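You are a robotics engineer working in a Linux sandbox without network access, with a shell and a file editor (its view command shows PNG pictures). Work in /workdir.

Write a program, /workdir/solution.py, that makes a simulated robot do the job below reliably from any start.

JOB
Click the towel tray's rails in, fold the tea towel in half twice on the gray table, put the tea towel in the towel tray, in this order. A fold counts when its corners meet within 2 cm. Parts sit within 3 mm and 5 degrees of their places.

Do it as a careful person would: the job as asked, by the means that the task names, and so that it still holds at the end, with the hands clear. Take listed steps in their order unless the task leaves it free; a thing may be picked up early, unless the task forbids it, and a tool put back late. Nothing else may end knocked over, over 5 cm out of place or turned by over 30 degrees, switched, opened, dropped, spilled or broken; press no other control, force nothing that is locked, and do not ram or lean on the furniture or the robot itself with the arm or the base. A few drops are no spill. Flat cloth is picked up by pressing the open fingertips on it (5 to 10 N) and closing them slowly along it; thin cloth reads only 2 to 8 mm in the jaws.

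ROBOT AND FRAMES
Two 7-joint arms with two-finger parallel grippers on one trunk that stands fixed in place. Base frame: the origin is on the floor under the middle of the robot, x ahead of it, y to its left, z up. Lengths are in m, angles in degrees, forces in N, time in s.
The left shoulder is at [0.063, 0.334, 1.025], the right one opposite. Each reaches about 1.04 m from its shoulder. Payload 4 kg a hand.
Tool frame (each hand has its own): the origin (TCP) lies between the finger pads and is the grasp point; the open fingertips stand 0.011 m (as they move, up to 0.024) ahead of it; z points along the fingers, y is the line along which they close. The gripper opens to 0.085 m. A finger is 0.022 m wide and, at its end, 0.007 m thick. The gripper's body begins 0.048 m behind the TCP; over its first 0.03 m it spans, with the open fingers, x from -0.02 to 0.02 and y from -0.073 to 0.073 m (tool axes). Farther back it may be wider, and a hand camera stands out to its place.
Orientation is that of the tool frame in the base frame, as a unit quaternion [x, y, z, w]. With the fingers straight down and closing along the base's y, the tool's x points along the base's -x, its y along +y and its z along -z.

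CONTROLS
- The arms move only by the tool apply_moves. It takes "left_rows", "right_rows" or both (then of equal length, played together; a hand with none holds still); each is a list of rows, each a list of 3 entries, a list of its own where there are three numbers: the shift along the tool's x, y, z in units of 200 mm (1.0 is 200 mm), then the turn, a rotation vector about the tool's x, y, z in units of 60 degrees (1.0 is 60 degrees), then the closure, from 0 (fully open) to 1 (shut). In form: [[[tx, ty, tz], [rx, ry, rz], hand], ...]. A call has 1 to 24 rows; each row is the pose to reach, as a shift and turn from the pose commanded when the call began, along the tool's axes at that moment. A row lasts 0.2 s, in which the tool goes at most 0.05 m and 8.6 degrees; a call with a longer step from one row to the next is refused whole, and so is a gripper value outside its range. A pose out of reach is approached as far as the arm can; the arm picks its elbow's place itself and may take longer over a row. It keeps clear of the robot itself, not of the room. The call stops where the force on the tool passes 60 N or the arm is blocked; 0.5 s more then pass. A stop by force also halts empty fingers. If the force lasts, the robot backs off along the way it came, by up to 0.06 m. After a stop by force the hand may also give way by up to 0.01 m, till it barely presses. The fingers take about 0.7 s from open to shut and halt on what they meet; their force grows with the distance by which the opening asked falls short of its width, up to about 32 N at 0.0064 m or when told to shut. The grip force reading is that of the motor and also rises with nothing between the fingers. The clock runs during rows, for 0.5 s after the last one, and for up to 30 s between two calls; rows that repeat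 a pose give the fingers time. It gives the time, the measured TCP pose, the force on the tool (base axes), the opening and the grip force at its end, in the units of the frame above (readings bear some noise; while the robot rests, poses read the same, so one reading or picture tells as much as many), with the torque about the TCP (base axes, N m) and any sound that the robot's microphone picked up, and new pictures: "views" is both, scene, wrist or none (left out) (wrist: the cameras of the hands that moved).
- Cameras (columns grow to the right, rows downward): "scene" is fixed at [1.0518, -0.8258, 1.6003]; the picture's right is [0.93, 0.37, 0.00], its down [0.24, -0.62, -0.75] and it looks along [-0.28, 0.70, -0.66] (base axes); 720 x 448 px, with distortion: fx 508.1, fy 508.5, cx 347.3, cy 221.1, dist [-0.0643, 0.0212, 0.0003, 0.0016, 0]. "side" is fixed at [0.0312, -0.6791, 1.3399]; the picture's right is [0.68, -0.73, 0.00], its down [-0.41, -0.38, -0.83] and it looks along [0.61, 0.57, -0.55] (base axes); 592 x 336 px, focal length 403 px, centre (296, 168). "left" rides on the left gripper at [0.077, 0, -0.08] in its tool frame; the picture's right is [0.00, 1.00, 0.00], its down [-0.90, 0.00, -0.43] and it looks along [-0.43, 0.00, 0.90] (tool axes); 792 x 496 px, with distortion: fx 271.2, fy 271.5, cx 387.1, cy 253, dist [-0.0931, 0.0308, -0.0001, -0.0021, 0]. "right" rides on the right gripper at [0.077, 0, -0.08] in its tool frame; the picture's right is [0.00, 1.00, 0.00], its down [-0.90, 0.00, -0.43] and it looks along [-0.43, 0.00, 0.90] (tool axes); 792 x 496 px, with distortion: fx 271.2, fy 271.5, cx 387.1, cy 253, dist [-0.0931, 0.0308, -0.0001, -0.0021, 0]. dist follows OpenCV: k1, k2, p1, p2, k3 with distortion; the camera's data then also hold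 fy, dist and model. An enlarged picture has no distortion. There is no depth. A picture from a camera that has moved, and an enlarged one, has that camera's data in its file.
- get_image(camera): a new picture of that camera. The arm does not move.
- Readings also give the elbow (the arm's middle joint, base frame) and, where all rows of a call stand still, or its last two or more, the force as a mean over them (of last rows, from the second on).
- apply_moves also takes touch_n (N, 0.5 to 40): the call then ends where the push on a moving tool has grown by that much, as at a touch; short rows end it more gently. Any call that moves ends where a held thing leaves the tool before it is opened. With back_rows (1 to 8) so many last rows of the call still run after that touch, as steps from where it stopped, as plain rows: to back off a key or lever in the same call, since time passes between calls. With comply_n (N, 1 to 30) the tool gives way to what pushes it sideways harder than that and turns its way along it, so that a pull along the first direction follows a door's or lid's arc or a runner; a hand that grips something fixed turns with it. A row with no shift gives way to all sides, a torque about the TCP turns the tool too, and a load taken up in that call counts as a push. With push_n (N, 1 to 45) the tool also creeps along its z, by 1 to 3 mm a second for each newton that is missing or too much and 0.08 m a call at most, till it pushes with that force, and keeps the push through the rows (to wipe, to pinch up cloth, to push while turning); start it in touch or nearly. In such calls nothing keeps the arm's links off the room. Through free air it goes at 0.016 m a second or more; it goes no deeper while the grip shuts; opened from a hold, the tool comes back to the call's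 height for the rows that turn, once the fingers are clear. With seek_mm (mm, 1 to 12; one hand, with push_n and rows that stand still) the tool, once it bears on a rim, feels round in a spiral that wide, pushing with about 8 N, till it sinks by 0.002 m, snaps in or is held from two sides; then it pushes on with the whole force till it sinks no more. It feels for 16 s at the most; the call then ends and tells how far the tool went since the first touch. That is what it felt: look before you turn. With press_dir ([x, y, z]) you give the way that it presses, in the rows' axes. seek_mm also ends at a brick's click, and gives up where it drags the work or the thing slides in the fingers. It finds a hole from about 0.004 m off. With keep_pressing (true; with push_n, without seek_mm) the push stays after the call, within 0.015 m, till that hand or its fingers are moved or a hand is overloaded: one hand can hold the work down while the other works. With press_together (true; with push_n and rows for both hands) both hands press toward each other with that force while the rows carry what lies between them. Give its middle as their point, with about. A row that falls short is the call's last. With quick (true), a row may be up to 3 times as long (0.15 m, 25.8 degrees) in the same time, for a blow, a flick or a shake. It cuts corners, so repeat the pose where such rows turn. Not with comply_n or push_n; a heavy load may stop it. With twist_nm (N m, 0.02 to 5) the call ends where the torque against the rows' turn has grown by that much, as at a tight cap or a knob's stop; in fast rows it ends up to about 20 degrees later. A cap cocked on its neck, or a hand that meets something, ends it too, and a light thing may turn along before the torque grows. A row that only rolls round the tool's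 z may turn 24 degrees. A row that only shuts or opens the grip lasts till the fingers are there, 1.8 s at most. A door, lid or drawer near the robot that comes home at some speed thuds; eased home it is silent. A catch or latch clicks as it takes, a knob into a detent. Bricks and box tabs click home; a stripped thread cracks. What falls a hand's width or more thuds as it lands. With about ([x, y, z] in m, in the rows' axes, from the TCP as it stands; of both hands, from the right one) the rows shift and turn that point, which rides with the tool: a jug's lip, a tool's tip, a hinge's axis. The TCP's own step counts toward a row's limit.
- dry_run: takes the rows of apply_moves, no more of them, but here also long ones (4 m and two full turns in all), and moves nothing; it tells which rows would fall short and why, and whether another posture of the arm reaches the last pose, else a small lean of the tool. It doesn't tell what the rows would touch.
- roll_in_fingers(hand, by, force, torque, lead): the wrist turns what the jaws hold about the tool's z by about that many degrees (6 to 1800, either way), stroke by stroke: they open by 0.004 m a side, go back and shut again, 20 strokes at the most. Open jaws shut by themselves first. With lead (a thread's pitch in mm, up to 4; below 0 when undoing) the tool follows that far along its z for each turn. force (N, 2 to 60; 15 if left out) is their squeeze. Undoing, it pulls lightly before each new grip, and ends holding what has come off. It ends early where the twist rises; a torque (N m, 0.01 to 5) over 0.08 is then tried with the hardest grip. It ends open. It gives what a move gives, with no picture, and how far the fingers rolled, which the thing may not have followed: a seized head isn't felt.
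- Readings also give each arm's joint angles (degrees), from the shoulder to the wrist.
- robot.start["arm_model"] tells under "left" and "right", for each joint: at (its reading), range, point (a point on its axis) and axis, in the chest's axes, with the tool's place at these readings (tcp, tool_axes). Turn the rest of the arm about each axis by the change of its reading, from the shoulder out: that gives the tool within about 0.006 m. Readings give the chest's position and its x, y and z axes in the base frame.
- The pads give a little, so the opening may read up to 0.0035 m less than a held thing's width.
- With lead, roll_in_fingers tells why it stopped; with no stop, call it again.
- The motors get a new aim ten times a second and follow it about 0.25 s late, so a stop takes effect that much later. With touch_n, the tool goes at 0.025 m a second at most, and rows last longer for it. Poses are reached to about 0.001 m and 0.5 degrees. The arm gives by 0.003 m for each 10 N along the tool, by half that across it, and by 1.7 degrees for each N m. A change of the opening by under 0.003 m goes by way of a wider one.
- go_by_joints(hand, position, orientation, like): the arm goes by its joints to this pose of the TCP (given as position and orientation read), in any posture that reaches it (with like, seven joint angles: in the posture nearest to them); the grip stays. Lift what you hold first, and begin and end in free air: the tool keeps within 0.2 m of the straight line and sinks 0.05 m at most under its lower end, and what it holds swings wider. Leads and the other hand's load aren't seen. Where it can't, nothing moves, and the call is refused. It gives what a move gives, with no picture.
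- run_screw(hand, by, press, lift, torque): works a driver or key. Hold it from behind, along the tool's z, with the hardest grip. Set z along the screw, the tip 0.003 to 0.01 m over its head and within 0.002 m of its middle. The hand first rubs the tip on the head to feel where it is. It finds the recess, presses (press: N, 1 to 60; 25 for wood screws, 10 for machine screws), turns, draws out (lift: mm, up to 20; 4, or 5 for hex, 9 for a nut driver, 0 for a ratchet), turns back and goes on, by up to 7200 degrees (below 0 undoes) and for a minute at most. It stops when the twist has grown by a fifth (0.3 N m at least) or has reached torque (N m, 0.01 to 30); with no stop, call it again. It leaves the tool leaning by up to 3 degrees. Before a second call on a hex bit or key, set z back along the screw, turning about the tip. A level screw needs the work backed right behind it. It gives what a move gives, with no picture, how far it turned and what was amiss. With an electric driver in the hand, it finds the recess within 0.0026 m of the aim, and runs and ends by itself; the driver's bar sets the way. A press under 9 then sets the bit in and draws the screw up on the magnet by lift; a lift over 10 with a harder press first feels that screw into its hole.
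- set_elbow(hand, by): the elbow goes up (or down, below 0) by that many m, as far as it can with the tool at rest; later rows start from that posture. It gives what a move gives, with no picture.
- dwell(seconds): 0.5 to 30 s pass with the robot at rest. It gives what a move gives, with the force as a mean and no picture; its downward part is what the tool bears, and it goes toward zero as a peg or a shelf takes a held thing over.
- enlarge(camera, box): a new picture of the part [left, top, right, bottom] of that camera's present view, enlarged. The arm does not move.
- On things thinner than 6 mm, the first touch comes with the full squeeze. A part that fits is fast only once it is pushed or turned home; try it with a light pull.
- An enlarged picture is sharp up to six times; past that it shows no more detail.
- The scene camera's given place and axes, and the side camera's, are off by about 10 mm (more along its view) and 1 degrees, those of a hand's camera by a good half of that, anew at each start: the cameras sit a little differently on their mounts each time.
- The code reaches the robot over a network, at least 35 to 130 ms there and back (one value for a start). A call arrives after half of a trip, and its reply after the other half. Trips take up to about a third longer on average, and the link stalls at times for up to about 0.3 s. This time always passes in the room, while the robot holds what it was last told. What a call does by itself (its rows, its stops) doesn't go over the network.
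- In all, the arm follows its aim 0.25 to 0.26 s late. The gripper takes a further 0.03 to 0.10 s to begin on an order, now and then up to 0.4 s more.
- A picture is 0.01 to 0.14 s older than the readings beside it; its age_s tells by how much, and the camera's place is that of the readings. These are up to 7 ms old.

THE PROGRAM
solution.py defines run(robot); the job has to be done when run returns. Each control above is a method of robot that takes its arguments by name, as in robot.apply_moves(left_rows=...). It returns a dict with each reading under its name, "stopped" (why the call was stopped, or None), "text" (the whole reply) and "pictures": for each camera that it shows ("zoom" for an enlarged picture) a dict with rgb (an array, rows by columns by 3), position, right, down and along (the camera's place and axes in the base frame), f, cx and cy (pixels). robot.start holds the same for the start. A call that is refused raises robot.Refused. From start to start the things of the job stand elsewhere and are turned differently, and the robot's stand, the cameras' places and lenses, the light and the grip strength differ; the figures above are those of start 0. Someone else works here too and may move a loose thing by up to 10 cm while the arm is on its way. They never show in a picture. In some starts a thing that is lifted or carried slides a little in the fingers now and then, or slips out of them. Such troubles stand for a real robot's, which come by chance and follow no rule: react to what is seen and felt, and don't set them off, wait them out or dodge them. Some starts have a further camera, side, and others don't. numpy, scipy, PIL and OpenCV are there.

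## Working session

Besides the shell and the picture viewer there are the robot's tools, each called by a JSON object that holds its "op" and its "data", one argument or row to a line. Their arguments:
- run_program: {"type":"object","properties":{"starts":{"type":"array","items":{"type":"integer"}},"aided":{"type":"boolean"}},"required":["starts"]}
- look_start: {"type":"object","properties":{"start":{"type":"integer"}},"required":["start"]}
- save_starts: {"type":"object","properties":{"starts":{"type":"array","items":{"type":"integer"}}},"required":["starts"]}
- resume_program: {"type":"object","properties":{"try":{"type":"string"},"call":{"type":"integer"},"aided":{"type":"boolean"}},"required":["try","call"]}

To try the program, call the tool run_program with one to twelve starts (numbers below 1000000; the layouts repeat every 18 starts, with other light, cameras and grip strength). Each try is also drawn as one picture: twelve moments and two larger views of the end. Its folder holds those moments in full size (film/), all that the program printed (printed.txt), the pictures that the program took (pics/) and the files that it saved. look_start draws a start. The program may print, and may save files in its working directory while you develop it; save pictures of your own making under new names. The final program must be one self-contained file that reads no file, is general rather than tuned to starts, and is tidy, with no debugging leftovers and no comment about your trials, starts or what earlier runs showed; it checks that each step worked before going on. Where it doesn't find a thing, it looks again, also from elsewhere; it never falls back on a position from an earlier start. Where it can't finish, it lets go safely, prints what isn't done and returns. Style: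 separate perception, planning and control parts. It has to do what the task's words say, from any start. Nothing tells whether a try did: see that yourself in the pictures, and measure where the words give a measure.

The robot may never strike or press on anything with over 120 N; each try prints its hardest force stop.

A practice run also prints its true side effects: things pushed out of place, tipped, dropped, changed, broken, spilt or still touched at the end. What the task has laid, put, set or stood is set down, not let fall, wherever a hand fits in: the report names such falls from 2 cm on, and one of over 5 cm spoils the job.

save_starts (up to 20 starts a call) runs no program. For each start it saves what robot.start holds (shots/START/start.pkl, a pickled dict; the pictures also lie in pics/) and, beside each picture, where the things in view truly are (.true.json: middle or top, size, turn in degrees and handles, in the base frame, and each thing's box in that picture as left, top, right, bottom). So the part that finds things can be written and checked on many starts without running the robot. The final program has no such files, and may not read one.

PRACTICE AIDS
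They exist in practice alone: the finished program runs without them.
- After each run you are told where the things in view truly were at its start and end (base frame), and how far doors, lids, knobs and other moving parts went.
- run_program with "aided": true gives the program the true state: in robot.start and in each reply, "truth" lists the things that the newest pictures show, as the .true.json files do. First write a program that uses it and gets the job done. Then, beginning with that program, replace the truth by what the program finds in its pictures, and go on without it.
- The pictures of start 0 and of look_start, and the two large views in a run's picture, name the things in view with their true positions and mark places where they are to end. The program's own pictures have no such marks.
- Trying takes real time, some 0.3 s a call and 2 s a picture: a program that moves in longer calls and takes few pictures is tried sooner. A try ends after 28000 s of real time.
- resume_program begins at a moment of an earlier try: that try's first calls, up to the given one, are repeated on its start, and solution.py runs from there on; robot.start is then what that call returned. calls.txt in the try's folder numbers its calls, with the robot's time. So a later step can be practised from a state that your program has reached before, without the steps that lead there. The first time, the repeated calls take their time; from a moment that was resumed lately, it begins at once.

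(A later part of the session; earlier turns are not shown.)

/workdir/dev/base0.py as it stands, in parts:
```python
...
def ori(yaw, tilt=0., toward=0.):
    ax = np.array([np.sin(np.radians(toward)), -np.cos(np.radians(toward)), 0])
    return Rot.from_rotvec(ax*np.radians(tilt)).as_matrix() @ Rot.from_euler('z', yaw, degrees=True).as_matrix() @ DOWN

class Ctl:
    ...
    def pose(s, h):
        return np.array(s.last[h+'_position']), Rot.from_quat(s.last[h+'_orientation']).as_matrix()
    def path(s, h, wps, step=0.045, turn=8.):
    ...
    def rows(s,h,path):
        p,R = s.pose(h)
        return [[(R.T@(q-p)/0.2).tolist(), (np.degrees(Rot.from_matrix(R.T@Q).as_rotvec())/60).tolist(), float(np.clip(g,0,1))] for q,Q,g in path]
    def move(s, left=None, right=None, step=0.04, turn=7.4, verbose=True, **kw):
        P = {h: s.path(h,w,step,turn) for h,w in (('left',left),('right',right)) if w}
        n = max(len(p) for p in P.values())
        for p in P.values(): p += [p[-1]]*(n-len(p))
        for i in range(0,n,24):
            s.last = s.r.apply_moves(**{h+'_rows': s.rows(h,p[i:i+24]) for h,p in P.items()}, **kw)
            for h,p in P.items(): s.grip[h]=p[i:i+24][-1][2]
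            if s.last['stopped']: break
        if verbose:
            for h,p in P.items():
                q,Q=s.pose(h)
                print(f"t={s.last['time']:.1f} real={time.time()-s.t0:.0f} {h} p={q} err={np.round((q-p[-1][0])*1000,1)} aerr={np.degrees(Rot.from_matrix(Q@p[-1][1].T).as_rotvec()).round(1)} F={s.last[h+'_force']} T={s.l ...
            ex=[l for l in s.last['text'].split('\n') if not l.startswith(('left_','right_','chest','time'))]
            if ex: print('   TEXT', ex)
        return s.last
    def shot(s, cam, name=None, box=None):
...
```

View /workdir/runs/002_start0/film.png

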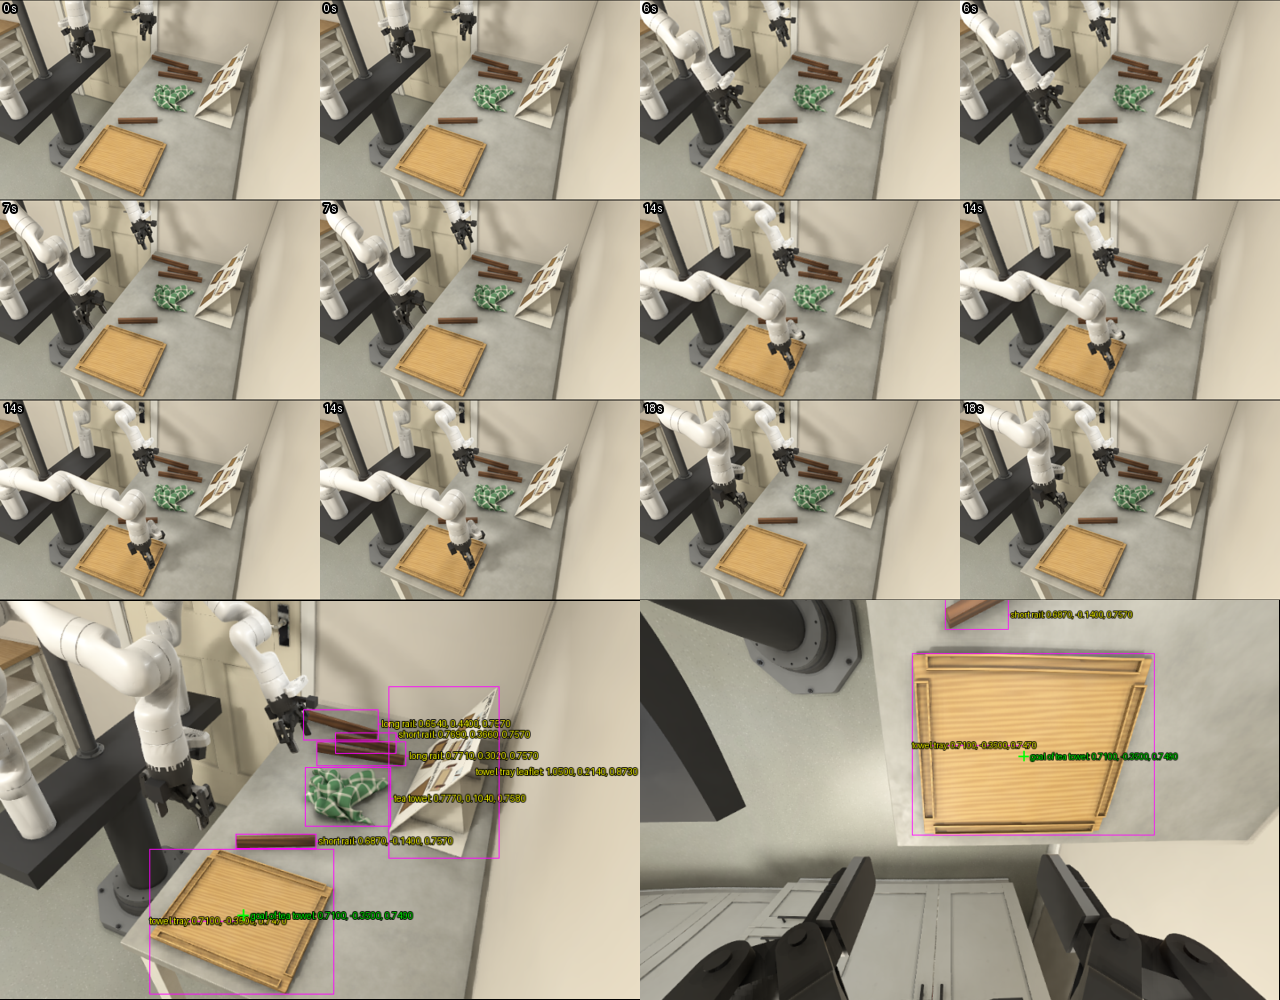

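```bash
cd /workdir; cat > dev/mo.py <<'E'
import sys,cv2,numpy as np,pickle
def load(f):
    if f.endswith('.pkl'): return pickle.load(open(f,'rb'))['rgb'][:,:,::-1].copy()
    return cv2.imread(f)
def mont(ims,cols,w,out,labels=None):
    rs=[]
    for i,im in enumerate(ims):
        im=cv2.resize(im,(w,int(im.shape[0]*w/im.shape[1])),interpolation=cv2.INTER_AREA if w<im.shape[1] else cv2.INTER_CUBIC)
        if labels: cv2.putText(im,labels[i],(5,16),0,0.5,(0,0,255),1,cv2.LINE_AA)
        rs.append(im)
    h=max(r.shape[0] for r in rs)
    rs=[np.pad(r,((0,h-r.shape[0]),(0,0),(0,0))) for r in rs]
    while len(rs)%cols: rs.append(np.zeros_like(rs[0]))
    cv2.imwrite(out,np.vstack([np.hstack(rs[i:i+cols]) for i in range(0,len(rs),cols)]))
if __name__=='__main__':
    fs=sys.argv[3:]
    mont([load(f) for f in fs],int(sys.argv[1]),int(sys.argv[2]),'/workdir/v/m.png',[f.split('/')[-1] for f in fs])
E
cd runs/002_start0; python ../../dev/mo.py 2 792 s01_side.pkl s02_right.pkl s06_right.pkl s08_right.pkl s07_left.pkl s09_left.pkl
```

```text
(no output)
```

View /workdir/v/m.png

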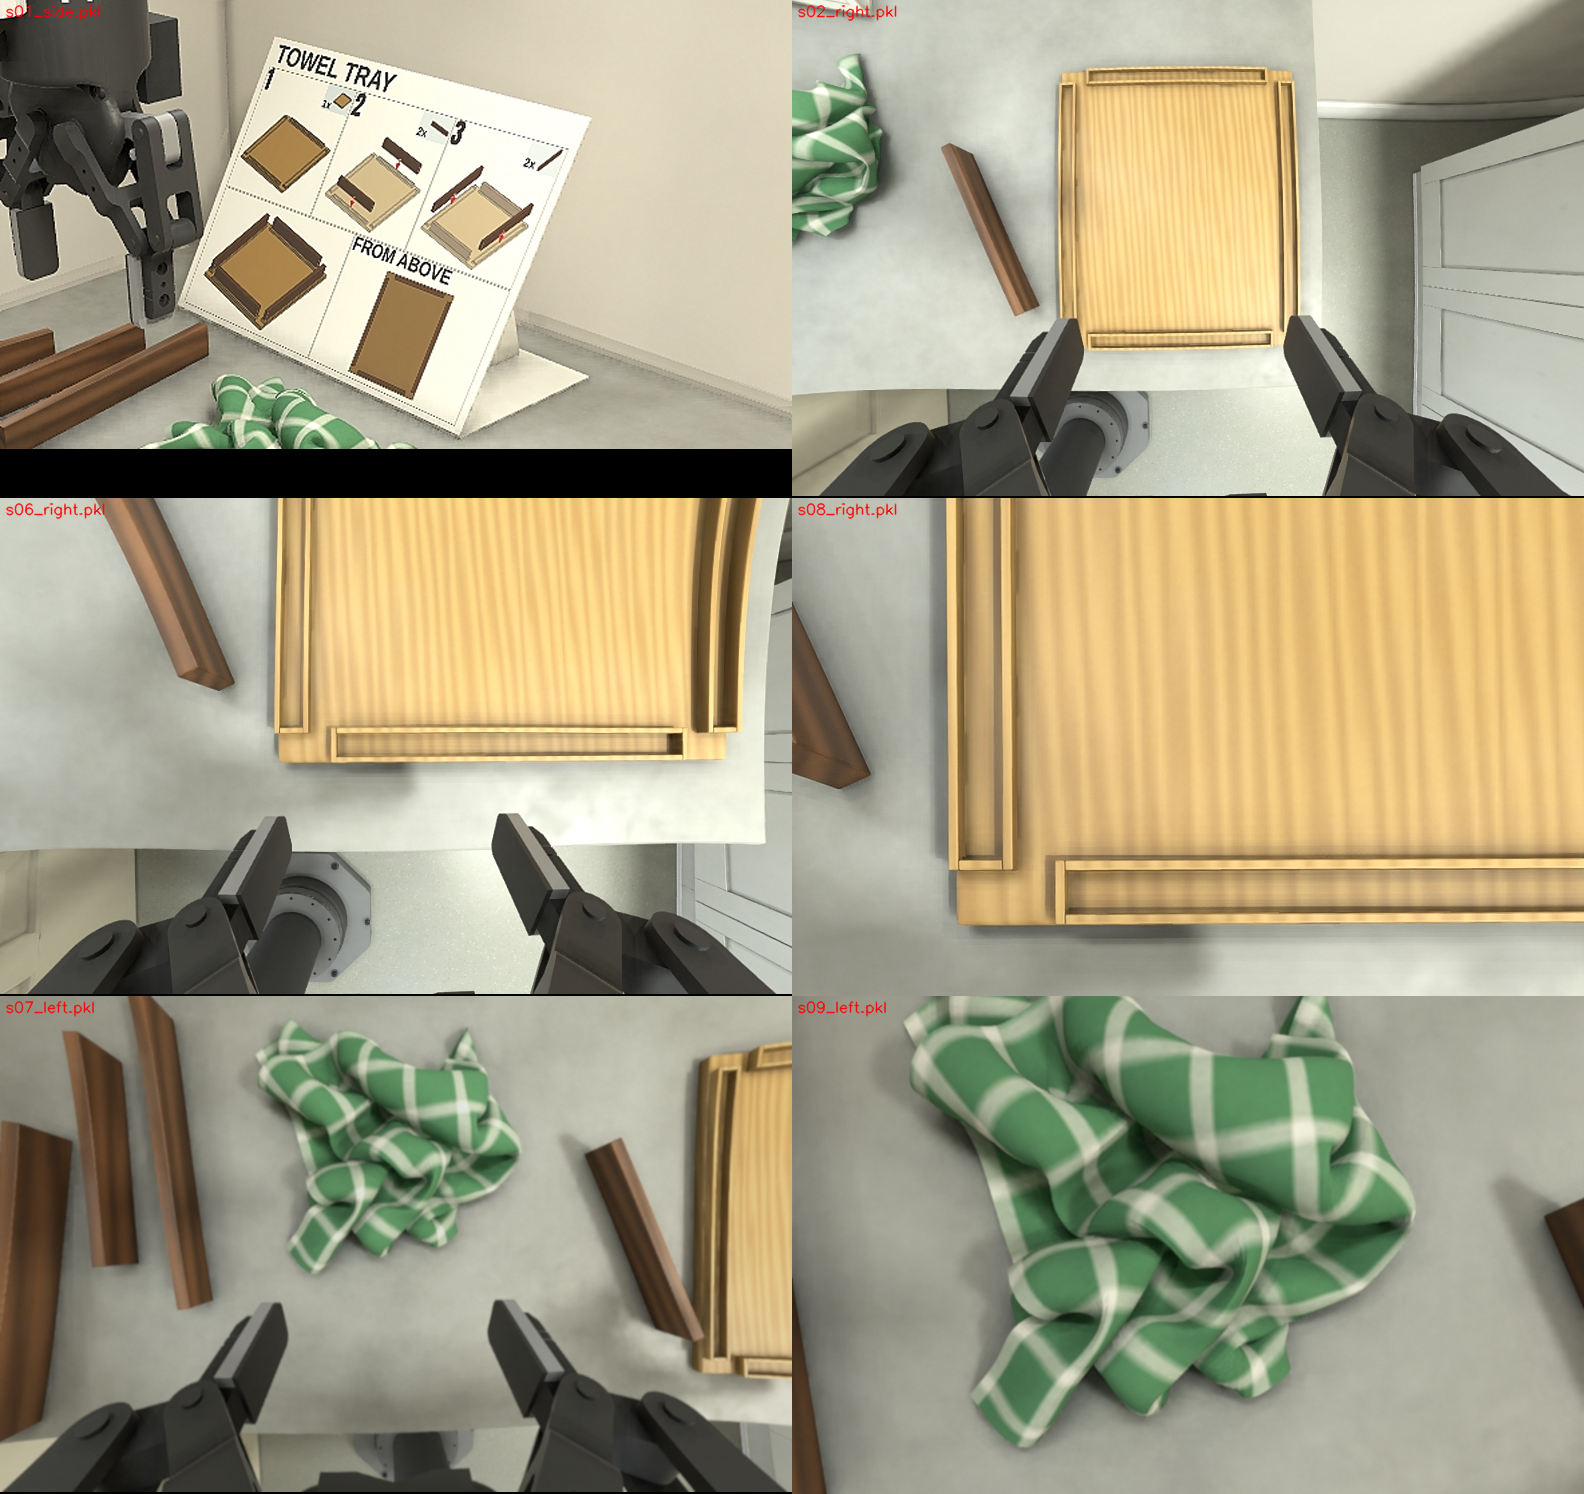

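```bash
cd /workdir; cat > dev/cam0.py <<'E'
import numpy as np, cv2, pickle
class Cam:
    def __init__(s,p):
        s.rgb=p['rgb']; s.o=np.array(p['position'],float); s.R=np.array([p['right'],p['down'],p['along']],float)
        s.fx=p['f']; s.fy=p.get('fy',p['f']); s.cx=p['cx']; s.cy=p['cy']; s.d=np.array(p.get('dist',np.zeros(5)),float)
    def proj(s,P):
        c=(np.asarray(P,float)-s.o)@s.R.T
        x=c[...,0]/c[...,2]; y=c[...,1]/c[...,2]; r=x*x+y*y; k1,k2,p1,p2,k3=s.d
        k=1+k1*r+k2*r*r+k3*r**3
        return np.stack([s.fx*(x*k+2*p1*x*y+p2*(r+2*x*x))+s.cx, s.fy*(y*k+p1*(r+2*y*y)+2*p2*x*y)+s.cy],-1)
    def ray(s,uv):
        uv=np.asarray(uv,float).reshape(-1,1,2)
        n=cv2.undistortPointsIter(uv,np.array([[s.fx,0,s.cx],[0,s.fy,s.cy],[0,0,1]]),s.d,None,None,(3,40,1e-6)).reshape(-1,2)
        return np.c_[n,np.ones(len(n))]@s.R
    def hit(s,uv,z):
        d=s.ray(uv); return s.o+d*((z-s.o[2])/d[:,2])[:,None]
    def ortho(s,x0,x1,y0,y1,z,res=0.001):
        X,Y=np.meshgrid(np.arange(x1,x0,-res),np.arange(y1,y0,-res),indexing='ij')
        uv=s.proj(np.stack([X,Y,np.full_like(X,z)],-1)).astype(np.float32)
        return cv2.remap(s.rgb,uv[...,0],uv[...,1],cv2.INTER_LINEAR)
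def L(f): return Cam(pickle.load(open(f,'rb')))
E
cd runs/002_start0; python - <<'E'
import sys; sys.path.insert(0,'/workdir/dev')
from cam0 import *
np.set_printoptions(precision=4,suppress=True)
c=L('s08_right.pkl'); print(c.o,c.fx,c.cx,c.cy,c.rgb.shape)
pts=[(157,371),(166,371),(211,371),(221,371),(190,362),(264,362),(274,362),(500,361),(500,370),(500,415),(500,424)]
print(c.hit(pts,0.755)-[0.71,-0.35,0])
print(c.hit([(166,427)],0.749)-[0.71,-0.35,0])
c=L('s06_right.pkl')
print(c.hit([(275,234),(305,234),(332,230),(337,230),(683,232),(688,232),(708,233),(738,233)],0.755)-[0.71,-0.35,0])
a=L('s08_right.pkl').ortho(0.53,0.62,-0.3,-0.2,0.755,0.000125)
b=L('s02_right.pkl').ortho(0.53,0.89,-0.5,-0.2,0.755,0.0005)
cv2.imwrite('/workdir/v/m.png',np.hstack([a[:720],b[:720]])[:,:,::-1])
E
```

```text
[ 0.5543 -0.2787  0.9072] 499.9 367.0 404.8 (498, 792, 3)
[[-0.1475  0.1354  0.755 ]
 [-0.1475  0.1327  0.755 ]
 [-0.1474  0.119   0.755 ]
 [-0.1474  0.116   0.755 ]
 [-0.1447  0.1254  0.755 ]
 [-0.1446  0.1029  0.755 ]
 [-0.1446  0.0998  0.755 ]
 [-0.1439  0.0311  0.755 ]
 [-0.1467  0.0311  0.755 ]
 [-0.1604  0.031   0.755 ]
 [-0.1631  0.0309  0.755 ]]
[[-0.1649  0.1351  0.749 ]]
[[-0.1472  0.1351  0.755 ]
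 [-0.1471  0.1178  0.755 ]
 [-0.1449  0.1024  0.755 ]
 [-0.1449  0.0996  0.755 ]
 [-0.1441 -0.1078  0.755 ]
 [-0.1441 -0.1109  0.755 ]
 [-0.1447 -0.1231  0.755 ]
 [-0.1447 -0.1402  0.755 ]]
```

View /workdir/v/m.png

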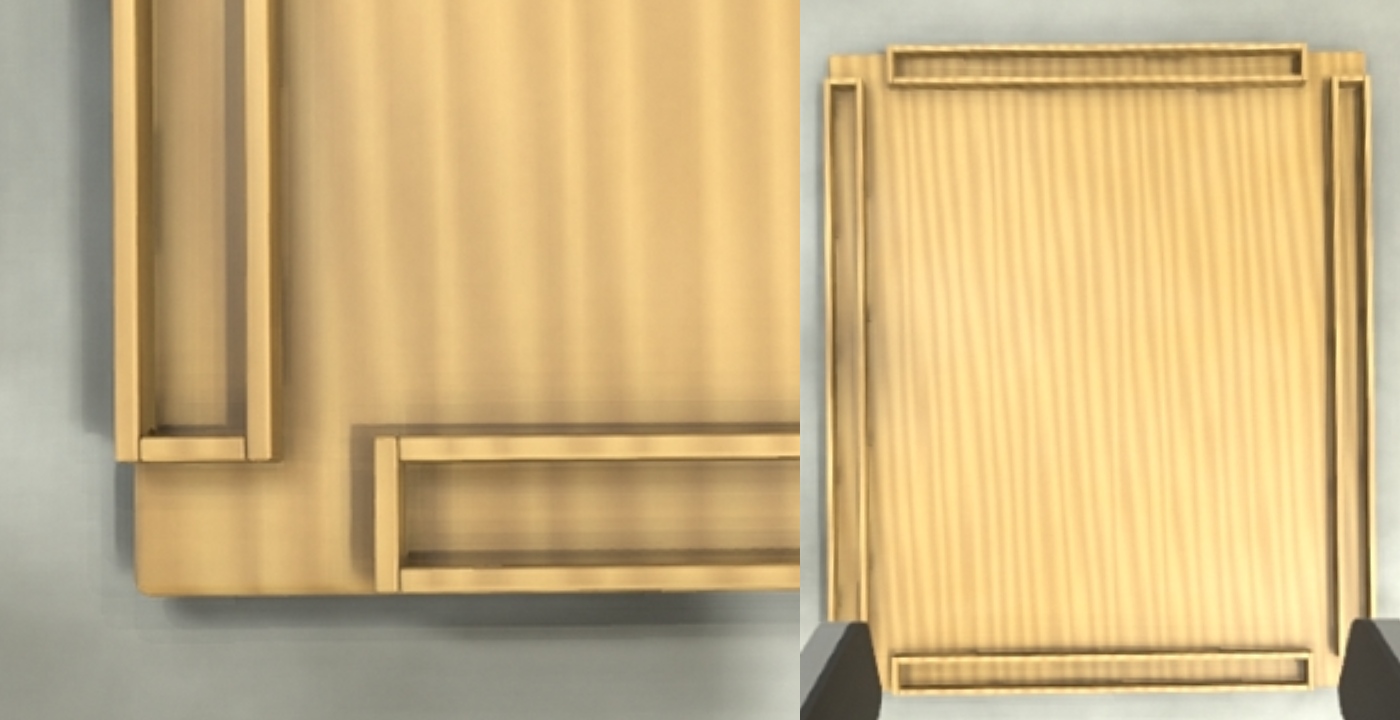

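```bash
cd /workdir; cat dev/base0.py - > solution.py <<'E'

def tr(c):
    r=c.r.get_image(camera='right')
    for t in r['truth']:
        if t['name']=='short rail' and t['centre'][1]<0 or t['name']=='towel tray': print('   ',t)
def run(robot):
    c = Ctl(robot)
    c.move(right=[([0.5,-0.3,1.05],ori(-90)),([0.687,-0.14,0.85],ori(-156),0.5)])
    c.move(right=[([0.687,-0.14,0.777],ori(-156),0.5)])
    c.move(right=[(None,None,1)])
    c.move(right=[([0.687,-0.14,0.85],ori(-156)),([0.56,-0.35,0.85],ori(-90)),([0.56,-0.35,0.80],ori(-90))])
    c.move(right=[([0.56,-0.35,0.797],ori(-90))])
    tr(c); c.shot('right')
    c.move(right=[([0.56,-0.35,0.775],ori(-90))],step=0.002,touch_n=3)
    tr(c)
    for f in (5,10,15,20,30,40):
        c.move(right=[(None,)]*5,push_n=f)
    tr(c)
    c.move(right=[([0.56,-0.35,c.pose('right')[0][2]+0.008],ori(-90))],step=0.002)
    tr(c)
    c.move(right=[([0.48,-0.35,c.pose('right')[0][2]],ori(-90))],step=0.005,touch_n=20)
    tr(c); c.shot('right')
    c.move(right=[(None,None,0.5)])
    c.move(right=[([0.5,-0.35,0.9],)])
    tr(c)
E
```

```text
(no output)
```

{"op": "run_program", "data": {
  "starts": [0],
  "aided": true
}}

```text
start 0: the program ran to its end; ended at 33 s after 24 calls; force stops 0; side effects: none; picture: runs/003_start0/film.png
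truly, at the start (base frame, m): long rail middle [0.654, 0.44, 0.757], turned 83.0 degrees; long rail middle [0.771, 0.302, 0.757], turned -82.0 degrees; short rail middle [0.769, 0.366, 0.757], turned 4.0 degrees; short rail middle [0.687, -0.14, 0.757], turned 24.0 degrees; tea towel middle [0.777, 0.104, 0.758], its own corners [[0.686, 0.204, 0.741], [0.706, 0.049, 0.741], [0.901, 0.025, 0.742], [0.873, 0.233, 0.742]], 23% lying open; gray table top [0.845, 0.025, 0.74], turned -90.0 degrees; towel tray top [0.71, -0.35, 0.749], turned -90.0 degrees; door lever middle [0.339, 0.622, 1.021], turned to -0.0 degrees (shut 0.0, open 40.0)
truly, at the end (base frame, m): long rail middle [0.654, 0.44, 0.757], turned 83.0 degrees; long rail middle [0.771, 0.302, 0.757], turned -82.0 degrees; short rail middle [0.769, 0.366, 0.757], turned 4.0 degrees; short rail middle [0.533, -0.348, 0.766], turned 90.0 degrees; tea towel middle [0.777, 0.104, 0.758], its own corners [[0.686, 0.204, 0.741], [0.706, 0.049, 0.741], [0.901, 0.025, 0.742], [0.873, 0.233, 0.742]], 23% lying open; gray table top [0.845, 0.025, 0.74], turned -90.0 degrees; towel tray top [0.683, -0.348, 0.749], turned -90.0 degrees; towel tray middle [0.683, -0.348, 0.747], turned -90.0 degrees; door lever middle [0.339, 0.622, 1.021], turned to -0.0 degrees (shut 0.0, open 40.0)
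truly, parts that move: door lever turns from 0 (shut) to 40 (open) degrees: -0 at the start, -0 to -0 on the way, -0 at the end
p=0.0122 gf=31.4 J=[-12.8, 45.9, -16.8, 94.3, 18.1, 42.2, 77.2] stop=None
   TEXT ["right joints allow a turn about the tool's z of: [320.0, -130.0]"]
    {'name': 'short rail', 'centre': [0.56, -0.348, 0.766], 'size': [0.2, 0.012, 0.034], 'yaw': 90.0, 'tilt': 0, 'foot_top_z': [0.749, 0.783]}
    {'name': 'towel tray', 'top': [0.71, -0.349, 0.749], 'size': [0.228, 0.28], 'yaw': -90.0}
    {'name': 'towel tray', 'centre': [0.71, -0.349, 0.747], 'size': [0.27, 0.32, 0.015], 'yaw': -90.0, 'tilt': 0, 'foot_top_z': [0.74, 0.755]}
t=29.5 real=29 right p=[ 0.5322 -0.3501  0.7792] err=[52.2 -0.1  0.2] aerr=[ 0.  -0.3  0.4] F=[-2.1, -0.1, 0.4] T=[0.05, 0.03, -0.03] gap=0.0122 gf=31.8 J=[-13.6, 43.4, -17.0, 100.4, 18.7, 38.7, 76.7] stop=stopped in row 9 (right hand): the force on the tool changed by as much as was asked; the commanded pose now lies on the row's line, as far along as the tool got
   TEXT ["right joints allow a turn about the tool's z of: [320.0, -130.0]", 'heard: pop', "stopped in row 9 (right hand): the force on the tool changed by as much as was asked; the commanded pose now lies on the row's line, as far along as the tool got"]
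    {'name': 'short rail', 'centre': [0.533, -0.348, 0.766], 'size': [0.2, 0.012, 0.034], 'yaw': 90.0, 'tilt': 0, 'foot_top_z': [0.749, 0.783]}
    {'name': 'towel tray', 'top': [0.682, -0.348, 0.749], 'size': [0.228, 0.28], 'yaw': -90.0}
    {'name': 'towel tray', 'centre': [0.682, -0.348, 0.747], 'size': [0.27, 0.32, 0.015], 'yaw': -90.0, 'tilt': 0, 'foot_top_z': [0.74, 0.755]}
t=31.1 real=32 right p=[ 0.534  -0.3499  0.7788] err=[ 1.8  0.2 -0.4] aerr=[0. 0. 0.] F=[-0.4, -0.3, -0.6] T=[0.03, 0.0, 0.02] gap=0.043 gf=0.0 J=[-13.6, 43.6, -17.0, 100.0, 18.6, 38.9, 76.8] stop=None
   TEXT ["right joints allow a turn about the tool's z of: [320.0, -130.0]", 'heard: pop']
t=32.5 real=33 right p=[ 0.4967 -0.3517  0.9014] err=[-3.3 -1.7  1.4] aerr=[ 0.1 -0.1  0. ] F=[-0.1, 0.0, -0.7] T=[0.0, -0.02, -0.02] gap=0.043 gf=0.1 J=[-18.7, 28.3, -22.6, 100.7, 13.1, 53.1, 81.1] stop=None
   TEXT ["right joints allow a turn about the tool's z of: [330.0, -140.0]"]
    {'name': 'short rail', 'centre': [0.533, -0.348, 0.766], 'size': [0.2, 0.012, 0.034], 'yaw': 90.0, 'tilt': 0, 'foot_top_z': [0.749, 0.783]}
    {'name': 'towel tray', 'top': [0.683, -0.348, 0.749], 'size': [0.228, 0.28], 'yaw': -90.0}
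    {'name': 'towel tray', 'centre': [0.683, -0.348, 0.747], 'size': [0.27, 0.32, 0.015], 'yaw': -90.0, 'tilt': 0, 'foot_top_z': [0.74, 0.755]}
```

```bash
cd /workdir; grep -v "'top'" runs/003_start0/printed.txt | sed -e 's/"right joints allow[^"]*"//' -e 's/J=\[[^]]*\]//' -e "s/'size[^]]*\]//" | grep -v 'TEXT \[\]' | cut -c1-220 | head -34
```

```text
t=5.8 real=3 right p=[ 0.6886 -0.1397  0.8514] err=[1.6 0.3 1.4] aerr=[ 0.  -0.2  0.1] F=[-1.0, -0.8, 0.3] T=[0.03, -0.02, -0.01] gap=0.0427 gf=0.0  stop=None
t=7.6 real=4 right p=[ 0.6858 -0.1408  0.7753] err=[-1.2 -0.8 -1.7] aerr=[-0.   0.2  0.1] F=[0.2, -0.3, 0.9] T=[-0.01, -0.01, 0.01] gap=0.0427 gf=0.2  stop=None
t=8.8 real=5 right p=[ 0.6858 -0.1409  0.7753] err=[ 0.  -0.1  0. ] aerr=[0. 0. 0.] F=[-0.6, -0.3, 0.6] T=[0.0, -0.01, 0.0] gap=0.0122 gf=31.8  stop=None
t=12.1 real=7 right p=[ 0.5598 -0.3485  0.7988] err=[-0.2  1.5 -1.2] aerr=[-0.1  0.2 -0.2] F=[1.2, 0.5, 0.3] T=[0.02, 0.04, 0.0] gap=0.0122 gf=31.9  stop=None
t=12.9 real=8 right p=[ 0.5595 -0.3504  0.7965] err=[-0.5 -0.4 -0.5] aerr=[ 0.1 -0.2 -0.2] F=[-1.2, 0.2, -0.4] T=[0.03, -0.03, 0.03] gap=0.0122 gf=31.9  stop=None
    {'name': 'short rail', 'centre': [0.56, -0.349, 0.778], , 'yaw': 90.0, 'tilt': 0, 'foot_top_z': [0.761, 0.796]}
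    {'name': 'towel tray', 'centre': [0.71, -0.35, 0.747], , 'yaw': -90.0, 'tilt': 0, 'foot_top_z': [0.74, 0.755]}
t=15.1 real=12 right p=[ 0.5596 -0.3506  0.7894] err=[-0.4 -0.6 14.4] aerr=[ 0.1 -0.2 -0.2] F=[0.7, -0.8, -0.3] T=[0.01, 0.03, -0.02] gap=0.0122 gf=31.8  stop=stopped in row 6 (right hand): the force on the tool changed 
   TEXT [, "stopped in row 6 (right hand): the force on the tool changed by as much as was asked; the commanded pose now lies on the row's line, as far along as the tool got"]
    {'name': 'short rail', 'centre': [0.56, -0.349, 0.771], , 'yaw': 90.0, 'tilt': 0, 'foot_top_z': [0.753, 0.789]}
    {'name': 'towel tray', 'centre': [0.71, -0.35, 0.747], , 'yaw': -90.0, 'tilt': 0, 'foot_top_z': [0.74, 0.755]}
t=16.9 real=15 right p=[ 0.5597 -0.3495  0.7855] err=[ 0.1  1.1 -3.9] aerr=[-0.2  0.2 -0. ] F=[0.6, 0.3, 2.1] T=[-0.1, 0.02, -0.02] gap=0.0122 gf=31.8  stop=None
t=18.5 real=16 right p=[ 0.5599 -0.3493  0.7843] err=[ 0.2  0.2 -1.2] aerr=[-0.2 -0.1 -0. ] F=[-1.9, 0.8, 8.7] T=[-0.26, 0.11, -0.03] gap=0.0122 gf=31.9  stop=None
   TEXT [, 'heard: snap']
t=20.1 real=18 right p=[ 0.56   -0.3493  0.7843] err=[0.1 0.  0. ] aerr=[0. 0. 0.] F=[-2.7, 0.3, 15.1] T=[-0.2, 0.14, -0.02] gap=0.0122 gf=31.9  stop=None
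t=21.8 real=19 right p=[ 0.56   -0.3493  0.7842] err=[ 0.   0.  -0.1] aerr=[-0.  -0.2  0. ] F=[-3.2, 0.2, 19.0] T=[-0.21, 0.21, -0.02] gap=0.0122 gf=31.8  stop=None
t=23.4 real=21 right p=[ 0.5601 -0.3494  0.7841] err=[ 0.1 -0.1 -0.1] aerr=[ 0.2 -0.1  0. ] F=[-6.7, 0.4, 30.0] T=[-0.03, 0.24, -0.01] gap=0.0122 gf=31.9  stop=None
t=25.1 real=23 right p=[ 0.5604 -0.3494  0.779 ] err=[ 0.3  0.  -5.1] aerr=[0.1 0.1 0.1] F=[-9.6, 0.0, 40.7] T=[0.0, 0.43, -0.04] gap=0.0122 gf=31.7  stop=None
    {'name': 'short rail', 'centre': [0.56, -0.348, 0.766], , 'yaw': 90.0, 'tilt': 0, 'foot_top_z': [0.749, 0.783]}
    {'name': 'towel tray', 'centre': [0.71, -0.349, 0.747], , 'yaw': -90.0, 'tilt': 0, 'foot_top_z': [0.74, 0.755]}
t=26.9 real=26 right p=[ 0.5605 -0.3494  0.779 ] err=[ 0.5  0.6 -8. ] aerr=[ 0.  -0.3 -0.1] F=[-6.4, -0.6, 26.3] T=[-0.02, 0.27, -0.02] gap=0.0122 gf=31.4  stop=None
    {'name': 'short rail', 'centre': [0.56, -0.348, 0.766], , 'yaw': 90.0, 'tilt': 0, 'foot_top_z': [0.749, 0.783]}
    {'name': 'towel tray', 'centre': [0.71, -0.349, 0.747], , 'yaw': -90.0, 'tilt': 0, 'foot_top_z': [0.74, 0.755]}
t=29.5 real=29 right p=[ 0.5322 -0.3501  0.7792] err=[52.2 -0.1  0.2] aerr=[ 0.  -0.3  0.4] F=[-2.1, -0.1, 0.4] T=[0.05, 0.03, -0.03] gap=0.0122 gf=31.8  stop=stopped in row 9 (right hand): the force on the tool changed 
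   TEXT [, 'heard: pop', "stopped in row 9 (right hand): the force on the tool changed by as much as was asked; the commanded pose now lies on the row's line, as far along as the tool got"]
    {'name': 'short rail', 'centre': [0.533, -0.348, 0.766], , 'yaw': 90.0, 'tilt': 0, 'foot_top_z': [0.749, 0.783]}
    {'name': 'towel tray', 'centre': [0.682, -0.348, 0.747], , 'yaw': -90.0, 'tilt': 0, 'foot_top_z': [0.74, 0.755]}
t=31.1 real=32 right p=[ 0.534  -0.3499  0.7788] err=[ 1.8  0.2 -0.4] aerr=[0. 0. 0.] F=[-0.4, -0.3, -0.6] T=[0.03, 0.0, 0.02] gap=0.043 gf=0.0  stop=None
   TEXT [, 'heard: pop']
t=32.5 real=33 right p=[ 0.4967 -0.3517  0.9014] err=[-3.3 -1.7  1.4] aerr=[ 0.1 -0.1  0. ] F=[-0.1, 0.0, -0.7] T=[0.0, -0.02, -0.02] gap=0.043 gf=0.1  stop=None
    {'name': 'short rail', 'centre': [0.533, -0.348, 0.766], , 'yaw': 90.0, 'tilt': 0, 'foot_top_z': [0.749, 0.783]}
    {'name': 'towel tray', 'centre': [0.683, -0.348, 0.747], , 'yaw': -90.0, 'tilt': 0, 'foot_top_z': [0.74, 0.755]}
```

```bash
cd /workdir; sed -i "s/if not l.startswith(('left_','right_','chest','time'))/if not l.startswith(('left_','right_','chest','time','left joints','right joints','stopped'))/; s/stop={s.last\['stopped'\]}/stop={str(s.last['stopped'])[:70]}/" dev/base0.py; cat dev/base0.py - > solution.py <<'E'

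def tr(c,cam='side'):
    p=c.shot(cam)
    for t in p['truth']:
        if t['name']=='tea towel': print('   ',t['own_corners'],t['lies_open'],t['top_z'])
def run(robot):
    c = Ctl(robot)
    c.move(left=[([0.5,0.3,1.05],ori(-90)),([0.75,0.21,0.85],ori(-180,20))], right=[([0.5,-0.3,1.05],ori(-90)),([0.8,-0.06,0.85],ori(-180,35,10))],verbose=False)
    c.shot('left'); c.shot('right')
    RL=ori(-160,18,20); RR=ori(-180,38,0)
    c.move(left=[([0.795,0.20,0.772],RL,0.45)],right=[([0.845,-0.02,0.772],RR,0.45)])
    c.shot('left'); c.shot('right')
    for h,R in (('left',RL),('right',RR)):
        d=(R.T@[0,0,-1]).tolist()
        c.move(**{h:[(None,)]*5+[(None,None,g) for g in np.linspace(0.5,1,8)]},push_n=6,press_dir=d)
        tr(c,h)
    c.move(left=[([0.75,0.2,0.85],RL)],right=[([0.8,-0.02,0.85],RR)],step=0.03)
    tr(c); c.shot('left'); c.shot('right')
    c.move(left=[([0.7,0.24,1.2],ori(-180,40))],right=[([0.7,-0.04,1.2],ori(-180,40))],step=0.03)
    tr(c); c.shot('scene')
    c.move(left=[([0.7,0.34,1.2],ori(-180,40))],right=[([0.7,-0.14,1.2],ori(-180,40))],step=0.005,touch_n=2.5)
    tr(c); c.shot('scene'); c.shot('left')
E
```

```text
(no output)
```

{"op": "run_program", "data": {
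  "starts": [6],
  "aided": true
}}

```text
start 6: the program crashed; ended at 3 s after 2 calls; force stops 0; side effects: none; picture: runs/004_start6/film.png
truly, at the start (base frame, m): long rail middle [0.741, 0.465, 0.757], turned -94.0 degrees; long rail middle [0.693, 0.347, 0.757], turned -94.0 degrees; short rail middle [0.657, 0.509, 0.757], turned -177.0 degrees; short rail middle [0.714, -0.13, 0.757], turned 175.0 degrees; tea towel middle [0.745, 0.076, 0.759], its own corners [[0.638, 0.166, 0.741], [0.664, 0.018, 0.741], [0.866, -0.026, 0.741], [0.804, 0.213, 0.741]], 24% lying open; gray table top [0.845, 0.025, 0.74], turned -90.0 degrees; towel tray top [0.71, -0.35, 0.749], turned -90.0 degrees; door lever middle [0.339, 0.622, 1.021], turned to -0.0 degrees (shut 0.0, open 40.0)
truly, at the end (base frame, m): long rail middle [0.741, 0.465, 0.757], turned -94.0 degrees; long rail middle [0.693, 0.347, 0.757], turned -94.0 degrees; short rail middle [0.657, 0.509, 0.757], turned -177.0 degrees; short rail middle [0.714, -0.13, 0.757], turned 175.0 degrees; tea towel middle [0.745, 0.076, 0.759], its own corners [[0.638, 0.166, 0.741], [0.664, 0.018, 0.741], [0.866, -0.026, 0.741], [0.804, 0.213, 0.741]], 24% lying open; gray table top [0.845, 0.025, 0.74], turned -90.0 degrees; towel tray top [0.71, -0.35, 0.749], turned -90.0 degrees; door lever middle [0.339, 0.622, 1.021], turned to -0.0 degrees (shut 0.0, open 40.0); towel tray middle [0.71, -0.35, 0.747], turned -90.0 degrees
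truly, parts that move: door lever turns from 0 (shut) to 40 (open) degrees: -0 at the start, -0 to -0 on the way, -0 at the end
Traceback (most recent call last):
  File "solution.py", line 60, in run
    c.move(left=[([0.5,0.3,1.05],ori(-90)),([0.75,0.21,0.85],ori(-180,20))], right=[([0.5,-0.3,1.05],ori(-90)),([0.8,-0.06,0.85],ori(-180,35,10))],verbose=False)
    ~~~~~~^^^^^^^^^^^^^^^^^^^^^^^^^^^^^^^^^^^^^^^^^^^^^^^^^^^^^^^^^^^^^^^^^^^^^^^^^^^^^^^^^^^^^^^^^^^^^^^^^^^^^^^^^^^^^^^^^^^^^^^^^^^^^^^^^^^^^^^^^^^^^^^^^^^^^^^
  File "solution.py", line 35, in move
    s.last = s.r.apply_moves(**{h+'_rows': s.rows(h,p[i:i+24]) for h,p in P.items()}, **kw)
             ~~~~~~~~~~~~~~~^^^^^^^^^^^^^^^^^^^^^^^^^^^^^^^^^^^^^^^^^^^^^^^^^^^^^^^^^^^^^^^
Refused: row 1 steps farther than a row can; nothing moved
```

```bash
cd /workdir; sed -i "s/            if s.last\['stopped'\]: break/            if s.last['stopped'] or 'out of reach' in s.last['text']: verbose=True; break/" dev/base0.py; python - <<'E'
s=open('solution.py').read()
s=open('dev/base0.py').read()+s[s.index('\ndef tr('):]
s=s.replace("left=[([0.5,0.3,1.05],ori(-90)),([0.75,0.21,0.85],ori(-180,20))], right=[([0.5,-0.3,1.05],ori(-90)),","left=[([0.5,0.3,1.05],),(None,ori(-90)),([0.75,0.21,0.85],ori(-180,20))], right=[([0.5,-0.3,1.05],),(None,ori(-90)),")
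s=s.replace("    c = Ctl(robot)\n","""    c = Ctl(robot)
    print(robot.start['text'])
    print(robot.dry_run(left_rows=c.rows('left',c.path('left',[([0.5,0.3,1.05],ori(-90)),([0.75,0.21,0.85],ori(-180,20))])[:24]),right_rows=c.rows('right',c.path('right',[([0.5,-0.3,1.05],ori(-90)),([0.8,-0.06,0.85],ori(-180,35,10))])[:24]))['text'])
""")
open('solution.py','w').write(s)
E
python -c "
import pickle
for s in range(18):
    d=pickle.load(open(f'shots/{s}/start.pkl','rb')); print(s,d['left_joint angles'],d['right_joint angles'])"
```

```text
0 [37.7, 35.7, 61.2, 82.5, -31.3, 80.0, -155.8] [-0.6, 20.3, -40.5, 80.4, 13.1, 84.0, 140.5]
1 [-8.2, 27.0, -40.5, 76.9, 17.3, 82.2, 148.6] [-36.8, 33.2, -77.6, 84.2, 32.4, 88.1, 140.3]
2 [3.8, 20.3, -34.5, 82.6, 11.5, 80.7, 141.5] [-16.5, 31.5, -50.7, 87.3, 25.1, 73.0, 142.6]
3 [-2.8, 19.4, -41.2, 82.1, 12.7, 83.3, 141.7] [-15.9, 14.9, -48.1, 87.0, 11.1, 82.9, 147.4]
4 [27.6, 32.8, 50.5, 81.4, -25.5, 77.7, -156.1] [-4.0, 34.5, -42.9, 80.2, 23.6, 74.4, 139.8]
5 [-6.6, 17.5, -23.3, 80.5, 6.9, 83.4, 163.5] [-2.4, 30.6, -38.0, 76.7, 18.6, 79.0, 144.7]
6 [-12.9, 23.6, -38.3, 83.9, 14.7, 77.6, 153.8] [20.1, 22.2, -18.1, 76.7, 6.8, 82.1, 142.2]
7 [-30.4, 19.0, -67.3, 90.0, 17.6, 82.8, 142.0] [-27.9, 33.3, -67.5, 85.2, 30.8, 82.0, 139.5]
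8 [0.1, 30.2, -33.3, 78.5, 16.5, 76.2, 146.2] [-28.6, 29.9, -65.4, 82.3, 27.1, 84.8, 143.7]
9 [0.2, 32.1, -36.3, 77.1, 18.8, 76.8, 143.5] [-25.5, 32.2, -59.9, 90.2, 28.6, 74.3, 141.5]
10 [28.5, 29.3, 46.6, 88.7, -22.0, 71.5, -158.6] [-16.5, 30.8, -51.4, 84.9, 24.3, 75.9, 143.2]
11 [-2.1, 20.7, -42.5, 81.5, 13.9, 83.1, 139.9] [-12.6, 32.4, -48.9, 84.3, 24.8, 74.5, 141.5]
12 [-13.7, 26.9, -44.3, 82.8, 18.8, 77.9, 148.6] [-25.1, 32.1, -63.0, 84.8, 28.7, 80.6, 140.9]
13 [-25.7, 26.1, -53.2, 89.7, 21.4, 75.0, 149.7] [1.0, 32.1, -34.4, 78.9, 18.2, 74.6, 143.9]
14 [27.2, 27.5, 46.5, 90.2, -20.7, 71.2, -157.1] [3.9, 33.3, -35.9, 71.1, 19.0, 81.4, 141.9]
15 [-11.7, 17.3, -28.5, 82.5, 8.2, 82.3, 163.2] [-11.9, 30.8, -50.0, 77.6, 23.3, 82.1, 142.8]
16 [-28.5, 34.2, -51.4, 80.9, 26.7, 77.5, 156.4] [15.7, 21.5, -22.8, 77.1, 8.2, 83.0, 141.9]
17 [-37.6, 25.0, -65.9, 86.4, 22.9, 83.2, 151.1] [-13.3, 28.9, -48.7, 78.3, 21.5, 82.2, 145.3]
```

{"op": "run_program", "data": {
  "starts": [6],
  "aided": true
}}

```text
start 6: the program ran to its end; ended at 18 s after 22 calls; force stops 0; side effects: none; picture: runs/005_start6/film.png
truly, at the start (base frame, m): long rail middle [0.741, 0.465, 0.757], turned -94.0 degrees; long rail middle [0.693, 0.347, 0.757], turned -94.0 degrees; short rail middle [0.657, 0.509, 0.757], turned -177.0 degrees; short rail middle [0.714, -0.13, 0.757], turned 175.0 degrees; tea towel middle [0.745, 0.076, 0.759], its own corners [[0.638, 0.166, 0.741], [0.664, 0.018, 0.741], [0.866, -0.026, 0.741], [0.804, 0.213, 0.741]], 24% lying open; gray table top [0.845, 0.025, 0.74], turned -90.0 degrees; towel tray top [0.71, -0.35, 0.749], turned -90.0 degrees; door lever middle [0.339, 0.622, 1.021], turned to -0.0 degrees (shut 0.0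, open 40.0)
truly, at the end (base frame, m): long rail middle [0.741, 0.465, 0.757], turned -94.0 degrees; long rail middle [0.693, 0.347, 0.757], turned -94.0 degrees; short rail middle [0.657, 0.509, 0.757], turned -177.0 degrees; short rail middle [0.714, -0.13, 0.757], turned 175.0 degrees; tea towel middle [0.745, 0.076, 0.759], its own corners [[0.638, 0.166, 0.741], [0.664, 0.018, 0.741], [0.866, -0.026, 0.741], [0.804, 0.213, 0.741]], 24% lying open; gray table top [0.845, 0.025, 0.74], turned -90.0 degrees; towel tray top [0.71, -0.35, 0.749], turned -90.0 degrees; towel tray middle [0.71, -0.35, 0.747], turned -90.0 degrees; door lever middle [0.339, 0.622, 1.021], turned to -0.0 degrees (shut 0.0, open 40.0)
truly, parts that move: door lever turns from 0 (shut) to 40 (open) degrees: -0 at the start, -0 to -0 on the way, -0 at the end
 p=[ 0.5474 -0.2821  1.002 ] err=[ 14.7  -8.1 -22.2] aerr=[ 0.   0.1 -0.1] F=[-0.5, -0.2, -0.5] T=[0.0, 0.0, 0.01] gap=0.0 gf=24.4 J=[-2.3, 25.9, -7.7, 81.7, -1.1, 71.0, 141.0] stop=None
   TEXT ['stops so far: 1']
    [[0.638, 0.166, 0.741], [0.664, 0.018, 0.741], [0.866, -0.026, 0.741], [0.804, 0.213, 0.741]] 0.24 0.806
t=15.4 real=21 left p=[0.5335 0.2811 0.9911] err=[-216.5   81.1  141.1] aerr=[-19.    4.7  99.9] F=[-0.6, 0.6, -0.2] T=[0.02, -0.02, -0.01] gap=0.0002 gf=26.0 J=[-27.0, 72.7, -115.7, 83.7, 75.6, 117.4, 175.4] stop=None
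t=15.4 real=21 right p=[ 0.5596 -0.2684  0.9939] err=[-240.4 -248.4  143.9] aerr=[-44.6   8.2 130.9] F=[-0.4, 0.3, -0.7] T=[0.03, -0.04, -0.03] gap=0.0 gf=24.2 J=[-1.7, 27.1, -7.0, 81.5, -3.7, 68.9, 135.4] stop=None
   TEXT ['left hand out of reach, approached as far as the arm can: row 1 (row 1: joint 6, 7 at its end (1 is at the shoulder); short by 0.012 m and 4.0 degrees)', 'stops so far: 1']
    [[0.638, 0.166, 0.741], [0.664, 0.018, 0.741], [0.866, -0.026, 0.741], [0.804, 0.213, 0.741]] 0.24 0.806
t=16.8 real=24 left p=[0.533  0.2803 0.991 ] err=[-167.    40.3 -209. ] aerr=[-41.8  21.4 114.9] F=[-0.5, -0.5, -0.2] T=[0.0, -0.03, -0.01] gap=0.0002 gf=25.5 J=[-27.0, 72.7, -115.6, 83.8, 75.5, 117.3, 175.2] stop=None
t=16.8 real=24 right p=[ 0.5671 -0.2571  1.005 ] err=[-132.9 -217.1 -195. ] aerr=[-44.5   9.1 123.2] F=[-0.7, 0.7, -0.4] T=[0.0, 0.04, -0.02] gap=0.0 gf=24.2 J=[-1.0, 26.7, -6.2, 80.2, -6.0, 69.0, 129.1] stop=None
   TEXT ['left hand out of reach, approached as far as the arm can: row 1 (row 1: joint 6, 7 at its end (1 is at the shoulder); short by 0.016 m and 7.0 degrees)', 'stops so far: 1']
    [[0.638, 0.166, 0.741], [0.664, 0.018, 0.741], [0.866, -0.026, 0.741], [0.804, 0.213, 0.741]] 0.24 0.806
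t=17.9 real=27 left p=[0.5327 0.2799 0.992 ] err=[-167.3  -60.1 -208. ] aerr=[-42.   20.9 114.2] F=[-0.3, -0.4, 0.5] T=[0.05, -0.06, 0.03] gap=0.0002 gf=26.3 J=[-27.0, 72.4, -115.6, 84.4, 75.7, 117.1, 175.4] stop=None
t=17.9 real=27 right p=[ 0.5687 -0.2547  1.0094] err=[-131.3 -114.7 -190.6] aerr=[-43.9   8.7 121.1] F=[0.0, -0.6, -0.5] T=[0.01, 0.02, 0.03] gap=0.0 gf=24.8 J=[-1.0, 26.3, -6.0, 80.2, -6.8, 68.7, 127.4] stop=None
   TEXT ['left hand out of reach, approached as far as the arm can: row 1 (row 1: joint 6, 7 at its end (1 is at the shoulder); short by 0.005 m and 2.0 degrees)', 'stops so far: 1']
    [[0.638, 0.166, 0.741], [0.664, 0.018, 0.741], [0.866, -0.026, 0.741], [0.804, 0.213, 0.741]] 0.24 0.806
```

```bash
cd /workdir; cat >> dev/base0.py <<'E'
    def home(s):
        for h,y in (('left',0.3),('right',-0.33)):
            s.last=s.r.go_by_joints(hand=h,position=[0.58,y,1.02],orientation=Rot.from_matrix(ori(180,25)).as_quat().tolist(),like=[0,15,0,100,0,40,0])
            print(h,s.last['time'],s.last[h+'_position'],s.last[h+'_joint angles'])
E
python - <<'E'
s=open('solution.py').read()
s=open('dev/base0.py').read()+s[s.index('\ndef tr('):]
i=s.index("    print(robot.start['text'])"); j=s.index("    c.shot('left'); c.shot('right')")
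s=s[:i]+"""    c.home()
    c.move(left=[([0.75,0.21,0.85],ori(-180,20))], right=[([0.8,-0.06,0.85],ori(-180,35,10))])
"""+s[j:]
open('solution.py','w').write(s)
E
```

```text
(no output)
```

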